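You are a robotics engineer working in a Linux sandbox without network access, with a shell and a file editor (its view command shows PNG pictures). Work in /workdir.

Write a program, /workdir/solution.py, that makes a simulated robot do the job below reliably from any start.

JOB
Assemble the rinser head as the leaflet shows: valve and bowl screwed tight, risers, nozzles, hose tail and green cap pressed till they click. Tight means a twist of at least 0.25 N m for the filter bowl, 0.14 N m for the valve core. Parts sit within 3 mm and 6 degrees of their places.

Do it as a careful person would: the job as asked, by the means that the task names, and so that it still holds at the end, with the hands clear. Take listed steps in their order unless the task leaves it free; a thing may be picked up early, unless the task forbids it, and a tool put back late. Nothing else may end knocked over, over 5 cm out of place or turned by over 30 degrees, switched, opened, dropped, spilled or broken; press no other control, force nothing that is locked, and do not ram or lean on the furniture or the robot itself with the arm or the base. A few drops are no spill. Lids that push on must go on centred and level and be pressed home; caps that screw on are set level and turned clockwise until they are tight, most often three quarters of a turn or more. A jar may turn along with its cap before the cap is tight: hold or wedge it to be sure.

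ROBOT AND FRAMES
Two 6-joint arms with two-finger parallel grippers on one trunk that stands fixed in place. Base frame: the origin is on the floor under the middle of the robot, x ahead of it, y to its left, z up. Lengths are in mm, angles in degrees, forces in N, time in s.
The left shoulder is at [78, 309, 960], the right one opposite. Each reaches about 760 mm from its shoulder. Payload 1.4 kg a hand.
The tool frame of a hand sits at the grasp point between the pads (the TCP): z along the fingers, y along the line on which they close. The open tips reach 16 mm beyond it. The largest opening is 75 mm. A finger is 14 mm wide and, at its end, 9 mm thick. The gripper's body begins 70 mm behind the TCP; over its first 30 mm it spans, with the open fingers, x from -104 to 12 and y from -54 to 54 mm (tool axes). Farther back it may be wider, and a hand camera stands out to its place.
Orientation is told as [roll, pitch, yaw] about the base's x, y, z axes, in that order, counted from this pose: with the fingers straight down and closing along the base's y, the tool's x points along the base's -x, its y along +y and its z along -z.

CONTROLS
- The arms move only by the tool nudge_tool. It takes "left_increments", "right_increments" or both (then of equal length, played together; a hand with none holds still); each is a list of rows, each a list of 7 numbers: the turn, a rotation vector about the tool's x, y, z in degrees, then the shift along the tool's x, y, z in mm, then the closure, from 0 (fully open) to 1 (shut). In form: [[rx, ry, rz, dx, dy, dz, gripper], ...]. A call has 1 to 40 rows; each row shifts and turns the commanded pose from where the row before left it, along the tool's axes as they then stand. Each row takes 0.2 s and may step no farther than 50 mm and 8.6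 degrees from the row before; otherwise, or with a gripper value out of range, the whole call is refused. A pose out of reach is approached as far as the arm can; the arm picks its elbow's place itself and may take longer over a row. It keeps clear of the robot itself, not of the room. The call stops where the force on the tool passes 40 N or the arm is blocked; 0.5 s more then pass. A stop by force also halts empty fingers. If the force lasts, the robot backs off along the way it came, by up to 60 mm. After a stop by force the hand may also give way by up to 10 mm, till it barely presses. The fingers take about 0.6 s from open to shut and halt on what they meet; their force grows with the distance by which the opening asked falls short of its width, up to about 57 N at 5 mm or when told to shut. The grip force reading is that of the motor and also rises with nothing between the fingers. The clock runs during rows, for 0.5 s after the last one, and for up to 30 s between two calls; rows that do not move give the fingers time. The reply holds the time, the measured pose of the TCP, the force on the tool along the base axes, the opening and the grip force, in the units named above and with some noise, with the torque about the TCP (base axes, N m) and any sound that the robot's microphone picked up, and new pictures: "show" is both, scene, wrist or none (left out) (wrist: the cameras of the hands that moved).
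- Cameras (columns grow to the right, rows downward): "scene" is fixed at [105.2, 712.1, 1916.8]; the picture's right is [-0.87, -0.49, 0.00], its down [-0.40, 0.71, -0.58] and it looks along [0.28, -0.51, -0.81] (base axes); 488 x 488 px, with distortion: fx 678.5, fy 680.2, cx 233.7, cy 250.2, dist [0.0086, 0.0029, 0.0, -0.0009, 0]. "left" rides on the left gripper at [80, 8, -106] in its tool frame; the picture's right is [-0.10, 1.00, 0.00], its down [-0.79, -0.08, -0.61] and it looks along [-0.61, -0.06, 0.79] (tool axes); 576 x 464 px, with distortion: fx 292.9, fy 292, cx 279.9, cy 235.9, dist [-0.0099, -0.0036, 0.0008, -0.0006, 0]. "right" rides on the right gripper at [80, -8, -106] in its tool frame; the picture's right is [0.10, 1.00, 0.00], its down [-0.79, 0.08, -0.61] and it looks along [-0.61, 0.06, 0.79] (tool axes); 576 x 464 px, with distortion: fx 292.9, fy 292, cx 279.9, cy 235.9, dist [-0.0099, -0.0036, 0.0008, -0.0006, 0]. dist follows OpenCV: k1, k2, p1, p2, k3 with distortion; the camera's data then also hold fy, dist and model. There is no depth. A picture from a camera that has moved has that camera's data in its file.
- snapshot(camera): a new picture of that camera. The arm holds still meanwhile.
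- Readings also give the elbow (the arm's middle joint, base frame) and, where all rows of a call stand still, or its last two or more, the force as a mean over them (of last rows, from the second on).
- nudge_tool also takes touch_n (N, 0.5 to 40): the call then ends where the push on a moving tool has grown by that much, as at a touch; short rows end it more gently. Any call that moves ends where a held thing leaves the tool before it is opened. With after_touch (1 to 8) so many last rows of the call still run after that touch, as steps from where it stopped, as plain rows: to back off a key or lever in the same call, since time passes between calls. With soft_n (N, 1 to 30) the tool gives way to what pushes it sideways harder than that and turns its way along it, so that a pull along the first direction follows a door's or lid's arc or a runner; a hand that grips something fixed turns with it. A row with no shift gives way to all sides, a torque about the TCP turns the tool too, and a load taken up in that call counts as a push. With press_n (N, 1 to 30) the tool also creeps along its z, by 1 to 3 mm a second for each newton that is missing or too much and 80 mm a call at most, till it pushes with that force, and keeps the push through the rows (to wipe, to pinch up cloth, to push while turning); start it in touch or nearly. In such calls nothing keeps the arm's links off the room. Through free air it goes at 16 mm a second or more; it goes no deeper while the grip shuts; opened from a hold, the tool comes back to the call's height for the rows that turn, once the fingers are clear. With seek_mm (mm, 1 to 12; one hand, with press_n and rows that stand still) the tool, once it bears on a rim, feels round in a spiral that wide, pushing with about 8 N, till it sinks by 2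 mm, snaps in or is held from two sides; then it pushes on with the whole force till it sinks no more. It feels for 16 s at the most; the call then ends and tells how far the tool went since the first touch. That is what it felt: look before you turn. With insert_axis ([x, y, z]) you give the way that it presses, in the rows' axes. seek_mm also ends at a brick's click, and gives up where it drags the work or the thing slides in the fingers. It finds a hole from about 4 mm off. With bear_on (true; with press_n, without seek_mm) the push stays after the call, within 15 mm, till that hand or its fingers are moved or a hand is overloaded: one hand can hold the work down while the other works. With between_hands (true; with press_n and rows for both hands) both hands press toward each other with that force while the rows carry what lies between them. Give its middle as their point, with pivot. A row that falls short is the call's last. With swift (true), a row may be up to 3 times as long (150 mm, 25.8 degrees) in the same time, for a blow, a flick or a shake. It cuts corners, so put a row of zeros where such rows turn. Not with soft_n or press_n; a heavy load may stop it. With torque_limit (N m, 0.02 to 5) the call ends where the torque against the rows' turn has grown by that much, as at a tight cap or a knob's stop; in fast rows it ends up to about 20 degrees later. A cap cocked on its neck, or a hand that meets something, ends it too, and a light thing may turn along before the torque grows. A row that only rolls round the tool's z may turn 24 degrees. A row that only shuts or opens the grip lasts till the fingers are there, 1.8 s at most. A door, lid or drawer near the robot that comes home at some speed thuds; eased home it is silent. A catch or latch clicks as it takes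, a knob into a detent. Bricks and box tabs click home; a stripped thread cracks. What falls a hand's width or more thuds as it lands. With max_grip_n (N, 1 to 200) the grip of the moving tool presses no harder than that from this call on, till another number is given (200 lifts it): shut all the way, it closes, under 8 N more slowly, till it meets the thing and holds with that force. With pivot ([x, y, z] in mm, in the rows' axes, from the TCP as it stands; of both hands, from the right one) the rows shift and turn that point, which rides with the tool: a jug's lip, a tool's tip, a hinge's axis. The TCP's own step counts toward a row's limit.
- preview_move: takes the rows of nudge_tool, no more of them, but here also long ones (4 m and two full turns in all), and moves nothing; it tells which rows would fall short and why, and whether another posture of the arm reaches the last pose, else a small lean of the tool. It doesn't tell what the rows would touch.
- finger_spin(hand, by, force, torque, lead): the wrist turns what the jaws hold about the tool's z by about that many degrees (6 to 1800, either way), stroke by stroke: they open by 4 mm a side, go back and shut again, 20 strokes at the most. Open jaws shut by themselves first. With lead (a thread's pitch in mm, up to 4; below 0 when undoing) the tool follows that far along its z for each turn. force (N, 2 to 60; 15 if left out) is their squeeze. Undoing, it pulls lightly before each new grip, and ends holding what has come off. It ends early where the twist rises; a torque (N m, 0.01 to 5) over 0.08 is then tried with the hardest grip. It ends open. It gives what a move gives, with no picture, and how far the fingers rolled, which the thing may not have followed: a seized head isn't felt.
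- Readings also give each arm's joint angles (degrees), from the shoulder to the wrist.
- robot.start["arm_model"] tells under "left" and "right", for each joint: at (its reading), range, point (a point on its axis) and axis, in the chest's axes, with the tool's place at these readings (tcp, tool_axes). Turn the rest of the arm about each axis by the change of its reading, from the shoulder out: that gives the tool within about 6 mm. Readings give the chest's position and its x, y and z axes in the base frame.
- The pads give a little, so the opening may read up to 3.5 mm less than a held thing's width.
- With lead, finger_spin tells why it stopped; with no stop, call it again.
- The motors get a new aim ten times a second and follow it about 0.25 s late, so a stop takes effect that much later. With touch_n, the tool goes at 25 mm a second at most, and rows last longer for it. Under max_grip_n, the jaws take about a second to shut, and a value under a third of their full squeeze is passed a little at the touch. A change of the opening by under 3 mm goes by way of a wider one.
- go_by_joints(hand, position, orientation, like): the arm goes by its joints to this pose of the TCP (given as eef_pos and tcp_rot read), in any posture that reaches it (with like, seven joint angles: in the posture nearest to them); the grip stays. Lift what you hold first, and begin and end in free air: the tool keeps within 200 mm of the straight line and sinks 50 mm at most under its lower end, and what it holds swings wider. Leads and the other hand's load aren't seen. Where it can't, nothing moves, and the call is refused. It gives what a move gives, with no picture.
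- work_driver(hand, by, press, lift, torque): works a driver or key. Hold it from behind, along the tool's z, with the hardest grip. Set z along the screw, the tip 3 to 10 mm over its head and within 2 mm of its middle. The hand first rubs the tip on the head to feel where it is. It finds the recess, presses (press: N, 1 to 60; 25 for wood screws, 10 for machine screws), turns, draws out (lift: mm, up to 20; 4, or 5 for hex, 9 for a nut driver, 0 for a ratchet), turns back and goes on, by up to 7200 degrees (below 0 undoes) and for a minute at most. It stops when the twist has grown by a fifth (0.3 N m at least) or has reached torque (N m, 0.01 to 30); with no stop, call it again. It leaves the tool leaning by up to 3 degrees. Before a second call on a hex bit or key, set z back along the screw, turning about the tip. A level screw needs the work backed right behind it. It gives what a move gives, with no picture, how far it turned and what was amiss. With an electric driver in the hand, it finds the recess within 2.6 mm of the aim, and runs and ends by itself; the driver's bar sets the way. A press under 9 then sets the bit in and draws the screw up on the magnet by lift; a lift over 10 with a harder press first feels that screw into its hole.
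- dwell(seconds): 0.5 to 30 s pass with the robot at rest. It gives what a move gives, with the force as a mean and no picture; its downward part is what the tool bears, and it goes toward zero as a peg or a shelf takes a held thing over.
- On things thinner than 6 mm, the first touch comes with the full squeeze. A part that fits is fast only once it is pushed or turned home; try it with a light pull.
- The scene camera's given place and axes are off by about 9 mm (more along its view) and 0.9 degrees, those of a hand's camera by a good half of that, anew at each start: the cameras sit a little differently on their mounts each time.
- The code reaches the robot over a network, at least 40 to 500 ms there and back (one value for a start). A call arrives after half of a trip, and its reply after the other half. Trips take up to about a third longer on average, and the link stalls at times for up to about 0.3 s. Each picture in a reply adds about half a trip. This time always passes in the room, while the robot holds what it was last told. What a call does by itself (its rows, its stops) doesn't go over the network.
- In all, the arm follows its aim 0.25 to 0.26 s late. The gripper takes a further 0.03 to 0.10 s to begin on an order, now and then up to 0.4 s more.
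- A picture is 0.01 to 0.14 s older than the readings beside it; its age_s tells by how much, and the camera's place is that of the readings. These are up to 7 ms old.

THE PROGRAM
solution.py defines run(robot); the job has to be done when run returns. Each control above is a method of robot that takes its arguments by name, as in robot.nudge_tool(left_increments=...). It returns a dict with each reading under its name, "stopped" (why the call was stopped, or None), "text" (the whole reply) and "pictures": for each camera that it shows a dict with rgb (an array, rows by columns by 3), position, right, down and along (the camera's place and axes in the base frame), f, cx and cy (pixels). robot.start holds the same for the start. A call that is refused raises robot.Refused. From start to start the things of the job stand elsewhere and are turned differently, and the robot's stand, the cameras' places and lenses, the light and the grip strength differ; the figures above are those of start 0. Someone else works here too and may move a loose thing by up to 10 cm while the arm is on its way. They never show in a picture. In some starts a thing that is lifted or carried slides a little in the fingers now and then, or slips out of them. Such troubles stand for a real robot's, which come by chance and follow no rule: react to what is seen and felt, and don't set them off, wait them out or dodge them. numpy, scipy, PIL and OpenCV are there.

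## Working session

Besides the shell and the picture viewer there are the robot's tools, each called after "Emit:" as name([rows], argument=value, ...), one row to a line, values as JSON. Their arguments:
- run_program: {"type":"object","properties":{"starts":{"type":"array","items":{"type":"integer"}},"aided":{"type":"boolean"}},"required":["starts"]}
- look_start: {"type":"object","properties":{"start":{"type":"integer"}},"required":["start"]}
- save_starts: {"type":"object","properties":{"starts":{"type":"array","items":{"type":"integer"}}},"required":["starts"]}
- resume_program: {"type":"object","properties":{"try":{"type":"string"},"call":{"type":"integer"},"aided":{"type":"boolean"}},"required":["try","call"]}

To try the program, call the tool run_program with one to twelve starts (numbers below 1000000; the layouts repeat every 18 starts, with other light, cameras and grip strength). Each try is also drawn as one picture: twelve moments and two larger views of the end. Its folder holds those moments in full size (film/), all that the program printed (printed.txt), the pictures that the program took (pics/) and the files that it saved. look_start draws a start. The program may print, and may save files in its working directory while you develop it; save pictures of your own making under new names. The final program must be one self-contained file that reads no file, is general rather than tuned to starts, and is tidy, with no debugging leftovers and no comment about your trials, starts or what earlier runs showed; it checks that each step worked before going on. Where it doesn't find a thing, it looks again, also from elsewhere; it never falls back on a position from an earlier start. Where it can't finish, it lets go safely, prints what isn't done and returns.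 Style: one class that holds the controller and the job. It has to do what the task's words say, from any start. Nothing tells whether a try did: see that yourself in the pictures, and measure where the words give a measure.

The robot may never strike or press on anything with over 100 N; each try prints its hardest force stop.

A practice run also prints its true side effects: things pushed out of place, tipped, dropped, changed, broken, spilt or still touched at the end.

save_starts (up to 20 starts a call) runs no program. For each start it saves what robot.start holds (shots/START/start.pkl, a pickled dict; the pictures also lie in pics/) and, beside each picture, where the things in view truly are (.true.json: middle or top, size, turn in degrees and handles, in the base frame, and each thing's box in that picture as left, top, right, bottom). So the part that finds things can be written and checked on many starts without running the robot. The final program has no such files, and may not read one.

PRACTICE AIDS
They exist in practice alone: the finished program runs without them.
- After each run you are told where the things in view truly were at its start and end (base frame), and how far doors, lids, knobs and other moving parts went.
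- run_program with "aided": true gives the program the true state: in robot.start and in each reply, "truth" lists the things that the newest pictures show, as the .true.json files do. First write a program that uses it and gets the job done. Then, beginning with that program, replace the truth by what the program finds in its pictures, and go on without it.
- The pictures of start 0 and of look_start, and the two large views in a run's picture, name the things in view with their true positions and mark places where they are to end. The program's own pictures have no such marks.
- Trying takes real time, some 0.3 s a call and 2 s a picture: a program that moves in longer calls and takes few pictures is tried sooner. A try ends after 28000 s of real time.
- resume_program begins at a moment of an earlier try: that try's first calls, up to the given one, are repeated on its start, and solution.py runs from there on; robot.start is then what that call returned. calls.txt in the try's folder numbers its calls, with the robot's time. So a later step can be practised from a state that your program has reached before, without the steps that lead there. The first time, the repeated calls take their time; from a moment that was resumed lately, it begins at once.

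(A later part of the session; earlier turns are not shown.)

View /workdir/v/s0.png

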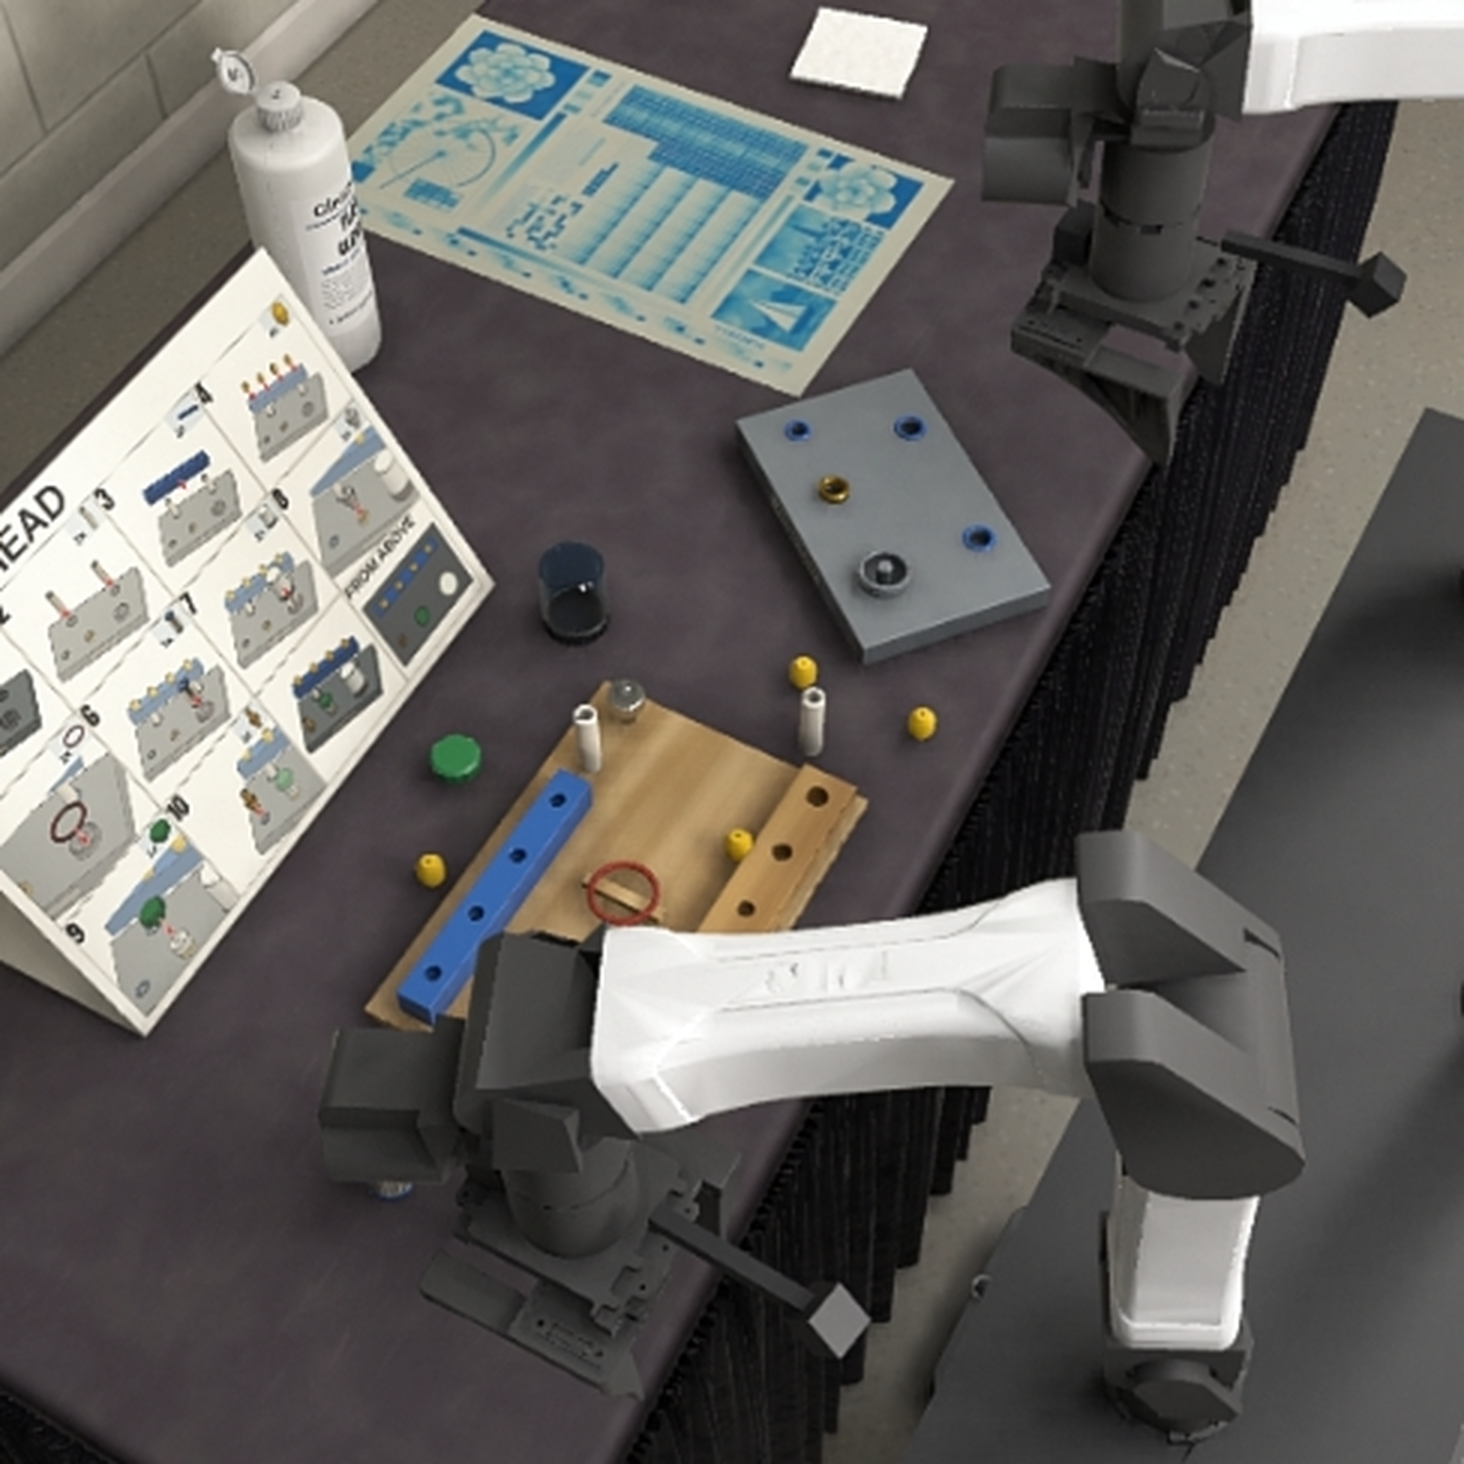

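```bash
cd /workdir; python3 -c "
from PIL import Image, ImageDraw
for k in range(2):
    W=Image.new('RGB',(488*3,488*3))
    for i in range(9):
        s=k*9+i
        im=Image.open(f'shots/{s}/pics/000_scene.png').convert('RGB')
        print(s,im.size)
        im=im.resize((488,488)); ImageDraw.Draw(im).text((5,5),str(s),fill=(255,0,0))
        W.paste(im,(488*(i%3),488*(i//3)))
    W.save(f'v/all{k}.png')
"
python3 - <<'E'
import json,glob
for s in range(18):
    T={}
    for c in ['scene','left','right']:
        for t in json.load(open(f'/workdir/shots/{s}/pics/000_{c}.true.json'))['things']:
            T[(t['name'],tuple(t['centre']))]=t
    print('---',s,len(T))
    for k,t in sorted(T.items()):
        print('  ',t['name'],t['centre'],t['size'],t['yaw'],t['tilt'],t['foot_top_z'],{a:b for a,b in t.items() if a not in('name','centre','size','yaw','tilt','foot_top_z','box')} or '')
E
```

```text
0 (488, 488)
1 (488, 488)
2 (488, 488)
3 (488, 488)
4 (488, 488)
5 (488, 488)
6 (488, 488)
7 (488, 488)
8 (488, 488)
9 (488, 488)
10 (488, 488)
11 (488, 488)
12 (488, 488)
13 (488, 488)
14 (488, 488)
15 (488, 488)
16 (488, 488)
17 (488, 488)
--- 0 15
   bowl seal [490.0, 140.0, 759.0] [48.0, 48.0, 4.0] -90.0 0 [757.0, 761.0] 
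   filter bowl [645.0, -52.0, 772.0] [49.0, 49.0, 64.0] 45.0 0 [740.0, 804.0] 
   filter cartridge [517.0, 373.0, 770.0] [30.0, 30.0, 60.0] 96.0 0 [740.0, 800.0] 
   hose tail [454.0, 352.0, 763.0] [20.0, 20.0, 46.0] 88.0 0 [740.0, 786.0] 
   rinser manifold [489.0, -247.0, 760.0] [240.0, 150.0, 40.0] 141.0 0 [740.0, 780.0] 
   rinser parts board [490.0, 140.0, 753.0] [300.0, 210.0, 26.0] -90.0 0 [740.0, 766.0] 
   riser pipe [442.0, -35.0, 770.0] [16.0, 16.0, 60.0] -158.0 0 [740.0, 800.0] 
   riser pipe [566.0, 58.0, 779.0] [16.0, 16.0, 60.0] -80.0 0 [749.0, 809.0] 
   spray bar [560.0, 182.0, 762.0] [196.0, 26.0, 26.0] -90.0 0 [749.0, 775.0] 
   spray nozzle [380.0, -82.0, 753.0] [18.0, 18.0, 25.0] -130.0 0 [740.0, 765.0] 
   spray nozzle [441.0, 73.0, 762.0] [18.0, 18.0, 25.0] -9.0 0 [749.0, 774.0] 
   spray nozzle [473.0, -81.0, 753.0] [18.0, 18.0, 25.0] -157.0 0 [740.0, 765.0] 
   spray nozzle [613.0, 185.0, 753.0] [18.0, 18.0, 25.0] -125.0 0 [740.0, 765.0] 
   valve cap [648.0, 102.0, 750.0] [34.0, 34.0, 21.0] 176.0 0 [740.0, 761.0] 
   valve core [564.0, 11.0, 769.0] [25.0, 25.0, 40.0] 35.0 0 [749.0, 789.0] 
--- 1 15
   bowl seal [490.0, 240.0, 759.0] [48.0, 48.0, 4.0] -90.0 0 [757.0, 761.0] 
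   filter bowl [551.0, 14.0, 772.0] [49.0, 49.0, 64.0] 75.0 0 [740.0, 804.0] 
   filter cartridge [592.0, 138.0, 779.0] [30.0, 30.0, 60.0] 121.0 0 [749.0, 809.0] 
   hose tail [381.0, -108.0, 763.0] [20.0, 20.0, 46.0] 23.0 0 [740.0, 786.0] 
   rinser manifold [510.0, -194.0, 760.0] [240.0, 150.0, 40.0] 88.0 0 [740.0, 780.0] 
   rinser parts board [490.0, 240.0, 753.0] [300.0, 210.0, 26.0] -90.0 0 [740.0, 766.0] 
   riser pipe [450.0, 336.0, 779.0] [16.0, 16.0, 60.0] 5.0 0 [749.0, 809.0] 
   riser pipe [629.0, 217.0, 770.0] [16.0, 16.0, 60.0] -128.0 0 [740.0, 800.0] 
   spray bar [547.0, 400.0, 761.0] [196.0, 26.0, 26.0] -75.0 5 [740.0, 782.0] 
   spray nozzle [361.0, 199.0, 749.0] [18.0, 18.0, 25.0] 81.0 90 [737.0, 761.0] 
   spray nozzle [482.0, 405.0, 753.0] [18.0, 18.0, 25.0] -110.0 0 [740.0, 765.0] 
   spray nozzle [486.0, 196.0, 762.0] [18.0, 18.0, 25.0] -46.0 0 [749.0, 774.0] 
   spray nozzle [642.0, 99.0, 753.0] [18.0, 18.0, 25.0] -89.0 0 [740.0, 765.0] 
   valve cap [451.0, 69.0, 750.0] [34.0, 34.0, 21.0] 125.0 0 [740.0, 761.0] 
   valve core [624.0, 46.0, 760.0] [25.0, 25.0, 40.0] 124.0 0 [740.0, 780.0] 
--- 2 15
   bowl seal [490.0, 240.0, 759.0] [48.0, 48.0, 4.0] -90.0 0 [757.0, 761.0] 
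   filter bowl [641.0, 103.0, 772.0] [49.0, 49.0, 64.0] 60.0 0 [740.0, 804.0] 
   filter cartridge [571.0, 313.0, 779.0] [30.0, 30.0, 60.0] 156.0 0 [749.0, 809.0] 
   hose tail [586.0, 39.0, 763.0] [20.0, 20.0, 46.0] -155.0 0 [740.0, 786.0] 
   rinser manifold [503.0, -102.0, 760.0] [240.0, 150.0, 40.0] -174.0 0 [740.0, 780.0] 
   rinser parts board [490.0, 240.0, 753.0] [300.0, 210.0, 26.0] -90.0 0 [740.0, 766.0] 
   riser pipe [370.0, 197.0, 770.0] [16.0, 16.0, 60.0] 117.0 0 [740.0, 800.0] 
   riser pipe [455.0, 430.0, 748.0] [16.0, 16.0, 60.0] 3.0 90 [737.0, 759.0] 
   spray bar [644.0, 337.0, 753.0] [196.0, 26.0, 26.0] -95.0 0 [740.0, 766.0] 
   spray nozzle [370.0, 113.0, 753.0] [18.0, 18.0, 25.0] -114.0 0 [740.0, 765.0] 
   spray nozzle [383.0, 70.0, 753.0] [18.0, 18.0, 25.0] 107.0 0 [740.0, 765.0] 
   spray nozzle [447.0, 208.0, 762.0] [18.0, 18.0, 25.0] 174.0 0 [749.0, 774.0] 
   spray nozzle [462.0, 28.0, 753.0] [18.0, 18.0, 25.0] -54.0 0 [740.0, 765.0] 
   valve cap [512.0, 69.0, 750.0] [34.0, 34.0, 21.0] -106.0 0 [740.0, 761.0] 
   valve core [541.0, 482.0, 753.0] [25.0, 25.0, 40.0] -2.0 71 [732.0, 773.0] 
--- 3 15
   bowl seal [490.0, 90.0, 759.0] [48.0, 48.0, 4.0] -90.0 0 [757.0, 761.0] 
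   filter bowl [564.0, 49.0, 781.0] [49.0, 49.0, 64.0] -113.0 0 [749.0, 813.0] 
   filter cartridge [587.0, -228.0, 770.0] [30.0, 30.0, 60.0] -119.0 0 [740.0, 800.0] 
   hose tail [607.0, -83.0, 763.0] [20.0, 20.0, 46.0] -56.0 0 [740.0, 786.0] 
   rinser manifold [432.0, -364.0, 760.0] [240.0, 150.0, 40.0] -101.0 0 [740.0, 780.0] 
   rinser parts board [490.0, 90.0, 753.0] [300.0, 210.0, 26.0] -90.0 0 [740.0, 766.0] 
   riser pipe [496.0, 288.0, 770.0] [16.0, 16.0, 60.0] 14.0 0 [740.0, 800.0] 
   riser pipe [626.0, -30.0, 770.0] [16.0, 16.0, 60.0] 156.0 0 [740.0, 800.0] 
   spray bar [664.0, 156.0, 753.0] [196.0, 26.0, 26.0] 88.0 0 [740.0, 766.0] 
   spray nozzle [407.0, 263.0, 753.0] [18.0, 18.0, 25.0] 14.0 0 [740.0, 765.0] 
   spray nozzle [415.0, 305.0, 753.0] [18.0, 18.0, 25.0] -73.0 0 [740.0, 765.0] 
   spray nozzle [475.0, -78.0, 753.0] [18.0, 18.0, 25.0] -114.0 0 [740.0, 765.0] 
   spray nozzle [533.0, 172.0, 762.0] [18.0, 18.0, 25.0] -5.0 0 [749.0, 774.0] 
   valve cap [439.0, -152.0, 750.0] [34.0, 34.0, 21.0] -104.0 0 [740.0, 761.0] 
   valve core [399.0, -79.0, 760.0] [25.0, 25.0, 40.0] -143.0 0 [740.0, 780.0] 
--- 4 15
   bowl seal [490.0, 90.0, 759.0] [48.0, 48.0, 4.0] -90.0 0 [757.0, 761.0] 
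   filter bowl [579.0, -20.0, 781.0] [49.0, 49.0, 64.0] -145.0 0 [749.0, 813.0] 
   filter cartridge [469.0, -84.0, 770.0] [30.0, 30.0, 60.0] -96.0 0 [740.0, 800.0] 
   hose tail [380.0, -210.0, 763.0] [20.0, 20.0, 46.0] 102.0 0 [740.0, 786.0] 
   rinser manifold [496.0, -275.0, 760.0] [240.0, 150.0, 40.0] -92.0 0 [740.0, 780.0] 
   rinser parts board [490.0, 90.0, 753.0] [300.0, 210.0, 26.0] -90.0 0 [740.0, 766.0] 
   riser pipe [372.0, -41.0, 770.0] [16.0, 16.0, 60.0] 176.0 0 [740.0, 800.0] 
   riser pipe [471.0, 301.0, 770.0] [16.0, 16.0, 60.0] 100.0 0 [740.0, 800.0] 
   spray bar [560.0, 132.0, 762.0] [196.0, 26.0, 26.0] -90.0 0 [749.0, 775.0] 
   spray nozzle [444.0, -10.0, 762.0] [18.0, 18.0, 25.0] -29.0 0 [749.0, 774.0] 
   spray nozzle [473.0, 265.0, 753.0] [18.0, 18.0, 25.0] -172.0 0 [740.0, 765.0] 
   spray nozzle [522.0, 221.0, 762.0] [18.0, 18.0, 25.0] 124.0 0 [749.0, 774.0] 
   spray nozzle [605.0, 81.0, 753.0] [18.0, 18.0, 25.0] 69.0 0 [740.0, 765.0] 
   valve cap [507.0, -25.0, 759.0] [34.0, 34.0, 21.0] 172.0 0 [749.0, 770.0] 
   valve core [609.0, -178.0, 760.0] [25.0, 25.0, 40.0] 126.0 0 [740.0, 780.0] 
--- 5 15
   bowl seal [490.0, 140.0, 759.0] [48.0, 48.0, 4.0] -90.0 0 [757.0, 761.0] 
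   filter bowl [622.0, 7.0, 776.0] [49.0, 49.0, 64.0] 66.0 12 [738.0, 814.0] 
   filter cartridge [500.0, 384.0, 770.0] [30.0, 30.0, 60.0] -148.0 0 [740.0, 800.0] 
   hose tail [613.0, -60.0, 763.0] [20.0, 20.0, 46.0] -126.0 0 [740.0, 786.0] 
   rinser manifold [530.0, -190.0, 760.0] [240.0, 150.0, 40.0] -13.0 0 [740.0, 780.0] 
   rinser parts board [490.0, 140.0, 753.0] [300.0, 210.0, 26.0] -90.0 0 [740.0, 766.0] 
   riser pipe [526.0, -40.0, 770.0] [16.0, 16.0, 60.0] 142.0 0 [740.0, 800.0] 
   riser pipe [649.0, 154.0, 770.0] [16.0, 16.0, 60.0] -44.0 0 [740.0, 800.0] 
   spray bar [560.0, 182.0, 762.0] [196.0, 26.0, 26.0] -90.0 0 [749.0, 775.0] 
   spray nozzle [455.0, 316.0, 749.0] [18.0, 18.0, 25.0] 0.0 90 [737.0, 761.0] 
   spray nozzle [458.0, -6.0, 762.0] [18.0, 18.0, 25.0] -51.0 0 [749.0, 774.0] 
   spray nozzle [518.0, 320.0, 753.0] [18.0, 18.0, 25.0] -170.0 0 [740.0, 765.0] 
   spray nozzle [580.0, 308.0, 753.0] [18.0, 18.0, 25.0] -6.0 0 [740.0, 765.0] 
   valve cap [399.0, 313.0, 750.0] [34.0, 34.0, 21.0] -177.0 0 [740.0, 761.0] 
   valve core [453.0, 195.0, 769.0] [25.0, 25.0, 40.0] 167.0 0 [749.0, 789.0] 
--- 6 15
   bowl seal [490.0, 140.0, 759.0] [48.0, 48.0, 4.0] -90.0 0 [757.0, 761.0] 
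   filter bowl [542.0, 340.0, 772.0] [49.0, 49.0, 64.0] 110.0 0 [740.0, 804.0] 
   filter cartridge [628.0, 244.0, 770.0] [30.0, 30.0, 60.0] 85.0 0 [740.0, 800.0] 
   hose tail [623.0, 130.0, 763.0] [20.0, 20.0, 46.0] 72.0 0 [740.0, 786.0] 
   rinser manifold [507.0, -227.0, 760.0] [240.0, 150.0, 40.0] 91.0 0 [740.0, 780.0] 
   rinser parts board [490.0, 140.0, 753.0] [300.0, 210.0, 26.0] -90.0 0 [740.0, 766.0] 
   riser pipe [441.0, 4.0, 779.0] [16.0, 16.0, 60.0] 117.0 0 [749.0, 809.0] 
   riser pipe [652.0, 59.0, 770.0] [16.0, 16.0, 60.0] 141.0 0 [740.0, 800.0] 
   spray bar [571.0, 105.0, 762.0] [196.0, 26.0, 26.0] 96.0 0 [749.0, 775.0] 
   spray nozzle [394.0, -29.0, 753.0] [18.0, 18.0, 25.0] -130.0 0 [740.0, 765.0] 
   spray nozzle [480.0, 3.0, 762.0] [18.0, 18.0, 25.0] -31.0 0 [749.0, 774.0] 
   spray nozzle [495.0, 185.0, 758.0] [18.0, 18.0, 25.0] -6.0 90 [748.0, 768.0] 
   spray nozzle [612.0, -49.0, 753.0] [18.0, 18.0, 25.0] -128.0 0 [740.0, 765.0] 
   valve cap [494.0, 47.0, 759.0] [34.0, 34.0, 21.0] -2.0 0 [749.0, 770.0] 
   valve core [395.0, -179.0, 760.0] [25.0, 25.0, 40.0] 129.0 0 [740.0, 780.0] 
--- 7 15
   bowl seal [464.0, 51.0, 759.0] [48.0, 48.0, 4.0] -89.0 0 [757.0, 761.0] 
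   filter bowl [425.0, -146.0, 764.0] [49.0, 49.0, 64.0] -4.0 91 [729.0, 798.0] 
   filter cartridge [644.0, -63.0, 770.0] [30.0, 30.0, 60.0] 145.0 0 [740.0, 800.0] 
   hose tail [415.0, -254.0, 763.0] [20.0, 20.0, 46.0] 11.0 0 [740.0, 786.0] 
   rinser manifold [549.0, -292.0, 760.0] [240.0, 150.0, 40.0] -95.0 0 [740.0, 780.0] 
   rinser parts board [464.0, 51.0, 753.0] [300.0, 210.0, 26.0] -89.0 0 [740.0, 766.0] 
   riser pipe [475.0, 231.0, 748.0] [16.0, 16.0, 60.0] 0.0 90 [736.0, 759.0] 
   riser pipe [622.0, -137.0, 770.0] [16.0, 16.0, 60.0] 151.0 0 [740.0, 800.0] 
   spray bar [557.0, 171.0, 762.0] [196.0, 26.0, 26.0] 108.0 0 [749.0, 775.0] 
   spray nozzle [370.0, 234.0, 753.0] [18.0, 18.0, 25.0] 37.0 0 [740.0, 765.0] 
   spray nozzle [462.0, 114.0, 762.0] [18.0, 18.0, 25.0] -171.0 0 [749.0, 774.0] 
   spray nozzle [552.0, -57.0, 762.0] [18.0, 18.0, 25.0] 82.0 0 [749.0, 774.0] 
   spray nozzle [649.0, -16.0, 753.0] [18.0, 18.0, 25.0] -89.0 0 [740.0, 765.0] 
   valve cap [562.0, 9.0, 759.0] [34.0, 34.0, 21.0] 35.0 0 [749.0, 770.0] 
   valve core [390.0, -138.0, 760.0] [25.0, 25.0, 40.0] -152.0 0 [740.0, 780.0] 
--- 8 15
   bowl seal [490.0, 40.0, 759.0] [48.0, 48.0, 4.0] -90.0 0 [757.0, 761.0] 
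   filter bowl [470.0, -58.0, 781.0] [49.0, 49.0, 64.0] -82.0 0 [749.0, 813.0] 
   filter cartridge [371.0, 228.0, 770.0] [30.0, 30.0, 60.0] 127.0 0 [740.0, 800.0] 
   hose tail [373.0, -242.0, 763.0] [20.0, 20.0, 46.0] 150.0 0 [740.0, 786.0] 
   rinser manifold [548.0, -301.0, 760.0] [240.0, 150.0, 40.0] -173.0 0 [740.0, 780.0] 
   rinser parts board [490.0, 40.0, 753.0] [300.0, 210.0, 26.0] -90.0 0 [740.0, 766.0] 
   riser pipe [623.0, 152.0, 770.0] [16.0, 16.0, 60.0] -29.0 0 [740.0, 800.0] 
   riser pipe [633.0, -21.0, 770.0] [16.0, 16.0, 60.0] -54.0 0 [740.0, 800.0] 
   spray bar [522.0, 211.0, 753.0] [196.0, 26.0, 26.0] 0.0 0 [740.0, 766.0] 
   spray nozzle [374.0, 6.0, 753.0] [18.0, 18.0, 25.0] -51.0 0 [740.0, 765.0] 
   spray nozzle [486.0, 146.0, 762.0] [18.0, 18.0, 25.0] 154.0 0 [749.0, 774.0] 
   spray nozzle [523.0, -28.0, 762.0] [18.0, 18.0, 25.0] 74.0 0 [749.0, 774.0] 
   spray nozzle [556.0, 143.0, 762.0] [18.0, 18.0, 25.0] -122.0 0 [749.0, 774.0] 
   valve cap [377.0, -183.0, 750.0] [34.0, 34.0, 21.0] -161.0 0 [740.0, 761.0] 
   valve core [633.0, -72.0, 760.0] [25.0, 25.0, 40.0] 133.0 0 [740.0, 780.0] 
--- 9 15
   bowl seal [490.0, 240.0, 759.0] [48.0, 48.0, 4.0] -90.0 0 [757.0, 761.0] 
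   filter bowl [571.0, 95.0, 781.0] [49.0, 49.0, 64.0] 28.0 0 [749.0, 813.0] 
   filter cartridge [638.0, 120.0, 770.0] [30.0, 30.0, 60.0] 89.0 0 [740.0, 800.0] 
   hose tail [593.0, 9.0, 763.0] [20.0, 20.0, 46.0] 86.0 0 [740.0, 786.0] 
   rinser manifold [535.0, -195.0, 760.0] [240.0, 150.0, 40.0] 119.0 0 [740.0, 781.0] 
   rinser parts board [490.0, 240.0, 753.0] [300.0, 210.0, 26.0] -90.0 0 [740.0, 766.0] 
   riser pipe [355.0, 379.0, 748.0] [16.0, 16.0, 60.0] 90.0 90 [736.0, 759.0] 
   riser pipe [651.0, 253.0, 770.0] [16.0, 16.0, 60.0] -144.0 0 [740.0, 800.0] 
   spray bar [562.0, 271.0, 762.0] [196.0, 26.0, 26.0] -91.0 0 [749.0, 775.0] 
   spray nozzle [419.0, 409.0, 753.0] [18.0, 18.0, 25.0] -82.0 0 [740.0, 765.0] 
   spray nozzle [453.0, 261.0, 762.0] [18.0, 18.0, 25.0] -22.0 0 [749.0, 774.0] 
   spray nozzle [490.0, 422.0, 753.0] [18.0, 18.0, 25.0] 116.0 0 [740.0, 765.0] 
   spray nozzle [645.0, 329.0, 753.0] [18.0, 18.0, 25.0] 52.0 0 [740.0, 765.0] 
   valve cap [466.0, 159.0, 759.0] [34.0, 34.0, 21.0] 54.0 0 [749.0, 770.0] 
   valve core [382.0, 70.0, 760.0] [25.0, 25.0, 40.0] -42.0 0 [740.0, 780.0] 
--- 10 14
   bowl seal [490.0, 90.0, 759.0] [48.0, 48.0, 4.0] -90.0 0 [757.0, 761.0] 
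   filter bowl [643.0, -87.0, 764.0] [49.0, 49.0, 64.0] 15.0 91 [735.0, 794.0] 
   filter cartridge [468.0, 290.0, 755.0] [30.0, 30.0, 60.0] -177.0 90 [734.0, 776.0] 
   hose tail [446.0, 175.0, 772.0] [20.0, 20.0, 46.0] 57.0 0 [749.0, 795.0] 
   rinser manifold [522.0, -254.0, 760.0] [240.0, 150.0, 40.0] 55.0 0 [740.0, 780.0] 
   riser pipe [523.0, 326.0, 770.0] [16.0, 16.0, 60.0] 119.0 0 [740.0, 800.0] 
   riser pipe [632.0, 240.0, 770.0] [16.0, 16.0, 60.0] 158.0 0 [740.0, 800.0] 
   spray bar [588.0, 252.0, 761.0] [196.0, 26.0, 26.0] -93.0 5 [740.0, 782.0] 
   spray nozzle [494.0, 181.0, 762.0] [18.0, 18.0, 25.0] -169.0 0 [749.0, 774.0] 
   spray nozzle [615.0, 113.0, 753.0] [18.0, 18.0, 25.0] -136.0 0 [740.0, 765.0] 
   spray nozzle [629.0, 12.0, 753.0] [18.0, 18.0, 25.0] -11.0 0 [740.0, 765.0] 
   spray nozzle [638.0, -28.0, 753.0] [18.0, 18.0, 25.0] -106.0 180 [740.0, 765.0] 
   valve cap [537.0, 249.0, 750.0] [34.0, 34.0, 21.0] -90.0 0 [740.0, 761.0] 
   valve core [418.0, -75.0, 760.0] [25.0, 25.0, 40.0] 52.0 0 [740.0, 780.0] 
--- 11 14
   bowl seal [490.0, 190.0, 759.0] [48.0, 48.0, 4.0] -90.0 0 [757.0, 761.0] 
   filter bowl [628.0, -87.0, 772.0] [49.0, 49.0, 64.0] -53.0 0 [740.0, 804.0] 
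   filter cartridge [597.0, -5.0, 770.0] [30.0, 30.0, 60.0] 121.0 0 [740.0, 800.0] 
   hose tail [504.0, 396.0, 763.0] [20.0, 20.0, 46.0] -97.0 0 [740.0, 786.0] 
   rinser manifold [424.0, -115.0, 760.0] [240.0, 150.0, 40.0] 94.0 0 [740.0, 780.0] 
   riser pipe [520.0, 279.0, 779.0] [16.0, 16.0, 60.0] -112.0 0 [749.0, 809.0] 
   riser pipe [629.0, 121.0, 770.0] [16.0, 16.0, 60.0] 155.0 0 [740.0, 800.0] 
   spray bar [560.0, 232.0, 762.0] [196.0, 26.0, 26.0] -90.0 0 [749.0, 775.0] 
   spray nozzle [392.0, 23.0, 751.0] [18.0, 18.0, 25.0] 173.0 123 [735.0, 766.0] 
   spray nozzle [399.0, 356.0, 753.0] [18.0, 18.0, 25.0] 83.0 0 [740.0, 765.0] 
   spray nozzle [441.0, 180.0, 762.0] [18.0, 18.0, 25.0] 124.0 0 [749.0, 774.0] 
   spray nozzle [543.0, -91.0, 753.0] [18.0, 18.0, 25.0] 143.0 0 [740.0, 765.0] 
   valve cap [467.0, 51.0, 759.0] [34.0, 34.0, 21.0] -121.0 0 [749.0, 770.0] 
   valve core [630.0, 254.0, 760.0] [25.0, 25.0, 40.0] 163.0 0 [740.0, 780.0] 
--- 12 15
   bowl seal [477.0, 195.0, 759.0] [48.0, 48.0, 4.0] -89.0 0 [757.0, 761.0] 
   filter bowl [556.0, 182.0, 781.0] [49.0, 49.0, 64.0] -174.0 0 [749.0, 813.0] 
   filter cartridge [480.0, 17.0, 770.0] [30.0, 30.0, 60.0] -70.0 0 [740.0, 800.0] 
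   hose tail [534.0, 397.0, 750.0] [20.0, 20.0, 46.0] -6.0 90 [738.0, 762.0] 
   rinser manifold [546.0, -124.0, 760.0] [240.0, 150.0, 40.0] -180.0 0 [740.0, 780.0] 
   rinser parts board [477.0, 195.0, 753.0] [300.0, 210.0, 26.0] -89.0 0 [740.0, 766.0] 
   riser pipe [508.0, 398.0, 770.0] [16.0, 16.0, 60.0] 169.0 0 [740.0, 800.0] 
   riser pipe [540.0, 9.0, 770.0] [16.0, 16.0, 60.0] -175.0 0 [740.0, 800.0] 
   spray bar [631.0, 72.0, 753.0] [196.0, 26.0, 26.0] -83.0 0 [740.0, 766.0] 
   spray nozzle [364.0, 51.0, 753.0] [18.0, 18.0, 25.0] 92.0 0 [740.0, 765.0] 
   spray nozzle [458.0, 244.0, 760.0] [18.0, 18.0, 25.0] 161.0 123 [742.0, 777.0] 
   spray nozzle [505.0, 277.0, 762.0] [18.0, 18.0, 25.0] 39.0 0 [749.0, 774.0] 
   spray nozzle [525.0, 127.0, 762.0] [18.0, 18.0, 25.0] -113.0 0 [749.0, 774.0] 
   valve cap [463.0, 133.0, 759.0] [34.0, 34.0, 21.0] 62.0 0 [749.0, 770.0] 
   valve core [448.0, 322.0, 769.0] [25.0, 25.0, 40.0] -25.0 0 [749.0, 789.0] 
--- 13 15
   bowl seal [490.0, 190.0, 759.0] [48.0, 48.0, 4.0] -90.0 0 [757.0, 761.0] 
   filter bowl [643.0, 200.0, 772.0] [49.0, 49.0, 64.0] -130.0 0 [740.0, 804.0] 
   filter cartridge [643.0, -63.0, 770.0] [30.0, 30.0, 60.0] 131.0 0 [740.0, 800.0] 
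   hose tail [480.0, 396.0, 763.0] [20.0, 20.0, 46.0] -7.0 0 [740.0, 786.0] 
   rinser manifold [474.0, -157.0, 760.0] [240.0, 150.0, 40.0] -11.0 0 [740.0, 780.0] 
   rinser parts board [490.0, 190.0, 753.0] [300.0, 210.0, 26.0] -90.0 0 [740.0, 766.0] 
   riser pipe [495.0, -7.0, 770.0] [16.0, 16.0, 60.0] 119.0 0 [740.0, 800.0] 
   riser pipe [599.0, 1.0, 770.0] [16.0, 16.0, 60.0] -22.0 0 [740.0, 800.0] 
   spray bar [560.0, 232.0, 762.0] [196.0, 26.0, 26.0] -90.0 0 [749.0, 775.0] 
   spray nozzle [473.0, 303.0, 762.0] [18.0, 18.0, 25.0] -72.0 0 [749.0, 774.0] 
   spray nozzle [535.0, 109.0, 762.0] [18.0, 18.0, 25.0] 90.0 0 [749.0, 774.0] 
   spray nozzle [554.0, 367.0, 753.0] [18.0, 18.0, 25.0] -127.0 0 [740.0, 765.0] 
   spray nozzle [610.0, 301.0, 753.0] [18.0, 18.0, 25.0] -16.0 0 [740.0, 765.0] 
   valve cap [430.0, -12.0, 750.0] [34.0, 34.0, 21.0] -77.0 0 [740.0, 761.0] 
   valve core [613.0, 78.0, 760.0] [25.0, 25.0, 40.0] 152.0 0 [740.0, 780.0] 
--- 14 15
   bowl seal [490.0, 90.0, 759.0] [48.0, 48.0, 4.0] -90.0 0 [757.0, 761.0] 
   filter bowl [409.0, -115.0, 772.0] [49.0, 49.0, 64.0] -137.0 0 [740.0, 804.0] 
   filter cartridge [547.0, -117.0, 770.0] [30.0, 30.0, 60.0] 32.0 0 [740.0, 800.0] 
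   hose tail [373.0, 56.0, 763.0] [20.0, 20.0, 46.0] -56.0 0 [740.0, 786.0] 
   rinser manifold [554.0, -306.0, 760.0] [240.0, 150.0, 40.0] -126.0 0 [740.0, 780.0] 
   rinser parts board [490.0, 90.0, 753.0] [300.0, 210.0, 26.0] -90.0 0 [740.0, 766.0] 
   riser pipe [377.0, 322.0, 770.0] [16.0, 16.0, 60.0] 67.0 0 [740.0, 800.0] 
   riser pipe [524.0, 203.0, 779.0] [16.0, 16.0, 60.0] 120.0 0 [749.0, 809.0] 
   spray bar [507.0, 313.0, 753.0] [196.0, 26.0, 26.0] 3.0 0 [740.0, 766.0] 
   spray nozzle [444.0, 62.0, 762.0] [18.0, 18.0, 25.0] 15.0 0 [749.0, 774.0] 
   spray nozzle [448.0, 187.0, 762.0] [18.0, 18.0, 25.0] -130.0 0 [749.0, 774.0] 
   spray nozzle [605.0, 165.0, 753.0] [18.0, 18.0, 25.0] 126.0 0 [740.0, 765.0] 
   spray nozzle [655.0, -45.0, 749.0] [18.0, 18.0, 25.0] 92.0 90 [739.0, 759.0] 
   valve cap [610.0, 109.0, 750.0] [34.0, 34.0, 21.0] 128.0 0 [740.0, 761.0] 
   valve core [562.0, 8.0, 769.0] [25.0, 25.0, 40.0] 100.0 0 [749.0, 789.0] 
--- 15 15
   bowl seal [465.0, 213.0, 759.0] [48.0, 48.0, 4.0] -92.0 0 [757.0, 761.0] 
   filter bowl [505.0, 19.0, 764.0] [49.0, 49.0, 64.0] -7.0 91 [729.0, 799.0] 
   filter cartridge [570.0, 348.0, 779.0] [30.0, 30.0, 60.0] -73.0 0 [749.0, 809.0] 
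   hose tail [541.0, 252.0, 772.0] [20.0, 20.0, 46.0] 129.0 0 [749.0, 795.0] 
   rinser manifold [478.0, -149.0, 760.0] [240.0, 150.0, 40.0] 85.0 0 [740.0, 780.0] 
   rinser parts board [467.0, 212.0, 753.0] [300.0, 210.0, 26.0] -96.0 0 [740.0, 766.0] 
   riser pipe [515.0, 294.0, 779.0] [16.0, 16.0, 60.0] -81.0 0 [749.0, 809.0] 
   riser pipe [624.0, 219.0, 770.0] [16.0, 16.0, 60.0] -97.0 0 [740.0, 800.0] 
   spray bar [638.0, 1.0, 753.0] [196.0, 26.0, 26.0] -85.0 0 [740.0, 766.0] 
   spray nozzle [343.0, 371.0, 749.0] [18.0, 18.0, 25.0] -89.0 90 [739.0, 759.0] 
   spray nozzle [445.0, 183.0, 760.0] [18.0, 18.0, 25.0] 122.0 123 [742.0, 777.0] 
   spray nozzle [448.0, 292.0, 762.0] [18.0, 18.0, 25.0] -35.0 0 [749.0, 774.0] 
   spray nozzle [613.0, 237.0, 751.0] [18.0, 18.0, 25.0] -157.0 123 [735.0, 766.0] 
   valve cap [427.0, 78.0, 759.0] [34.0, 34.0, 21.0] -115.0 0 [749.0, 770.0] 
   valve core [542.0, 189.0, 769.0] [25.0, 25.0, 40.0] 113.0 0 [749.0, 789.0] 
--- 16 15
   bowl seal [513.0, 56.0, 759.0] [48.0, 48.0, 4.0] -94.0 0 [757.0, 761.0] 
   filter bowl [683.0, 124.0, 772.0] [49.0, 49.0, 64.0] 87.0 0 [740.0, 804.0] 
   filter cartridge [524.0, -134.0, 770.0] [30.0, 30.0, 60.0] 49.0 0 [740.0, 800.0] 
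   hose tail [530.0, 183.0, 772.0] [20.0, 20.0, 46.0] 115.0 0 [749.0, 795.0] 
   rinser manifold [516.0, -320.0, 760.0] [240.0, 150.0, 40.0] -94.0 0 [740.0, 780.0] 
   rinser parts board [513.0, 56.0, 753.0] [300.0, 210.0, 26.0] -94.0 0 [740.0, 766.0] 
   riser pipe [435.0, 281.0, 770.0] [16.0, 16.0, 60.0] 134.0 0 [740.0, 800.0] 
   riser pipe [504.0, 293.0, 770.0] [16.0, 16.0, 60.0] 127.0 0 [740.0, 800.0] 
   spray bar [585.0, 93.0, 762.0] [196.0, 26.0, 26.0] -94.0 0 [749.0, 775.0] 
   spray nozzle [481.0, -53.0, 762.0] [18.0, 18.0, 25.0] 134.0 0 [749.0, 774.0] 
   spray nozzle [491.0, 253.0, 753.0] [18.0, 18.0, 25.0] 132.0 0 [740.0, 765.0] 
   spray nozzle [572.0, -75.0, 762.0] [18.0, 18.0, 25.0] 92.0 0 [749.0, 774.0] 
   spray nozzle [645.0, -214.0, 753.0] [18.0, 18.0, 25.0] -92.0 0 [740.0, 765.0] 
   valve cap [671.0, 28.0, 750.0] [34.0, 34.0, 21.0] -65.0 0 [740.0, 761.0] 
   valve core [621.0, -134.0, 760.0] [25.0, 25.0, 40.0] -12.0 0 [740.0, 780.0] 
--- 17 15
   bowl seal [490.0, 190.0, 759.0] [48.0, 48.0, 4.0] -90.0 0 [757.0, 761.0] 
   filter bowl [632.0, 273.0, 772.0] [49.0, 49.0, 64.0] 65.0 0 [740.0, 804.0] 
   filter cartridge [448.0, 394.0, 754.0] [30.0, 30.0, 60.0] 177.0 90 [736.0, 773.0] 
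   hose tail [374.0, 157.0, 763.0] [20.0, 20.0, 46.0] -171.0 0 [740.0, 786.0] 
   rinser manifold [523.0, -156.0, 760.0] [240.0, 150.0, 40.0] -150.0 0 [740.0, 780.0] 
   rinser parts board [490.0, 190.0, 753.0] [300.0, 210.0, 26.0] -90.0 0 [740.0, 766.0] 
   riser pipe [445.0, 108.0, 779.0] [16.0, 16.0, 60.0] 95.0 0 [749.0, 809.0] 
   riser pipe [623.0, 23.0, 770.0] [16.0, 16.0, 60.0] -87.0 0 [740.0, 800.0] 
   spray bar [549.0, 279.0, 762.0] [196.0, 26.0, 26.0] -87.0 0 [749.0, 775.0] 
   spray nozzle [371.0, 81.0, 753.0] [18.0, 18.0, 25.0] 25.0 0 [740.0, 765.0] 
   spray nozzle [409.0, 28.0, 753.0] [18.0, 18.0, 25.0] -74.0 0 [740.0, 765.0] 
   spray nozzle [457.0, 239.0, 762.0] [18.0, 18.0, 25.0] -86.0 0 [749.0, 774.0] 
   spray nozzle [484.0, 408.0, 753.0] [18.0, 18.0, 25.0] 2.0 0 [740.0, 765.0] 
   valve cap [528.0, 11.0, 750.0] [34.0, 34.0, 21.0] 56.0 0 [740.0, 761.0] 
   valve core [557.0, 100.0, 769.0] [25.0, 25.0, 40.0] -125.0 0 [749.0, 789.0] 
```

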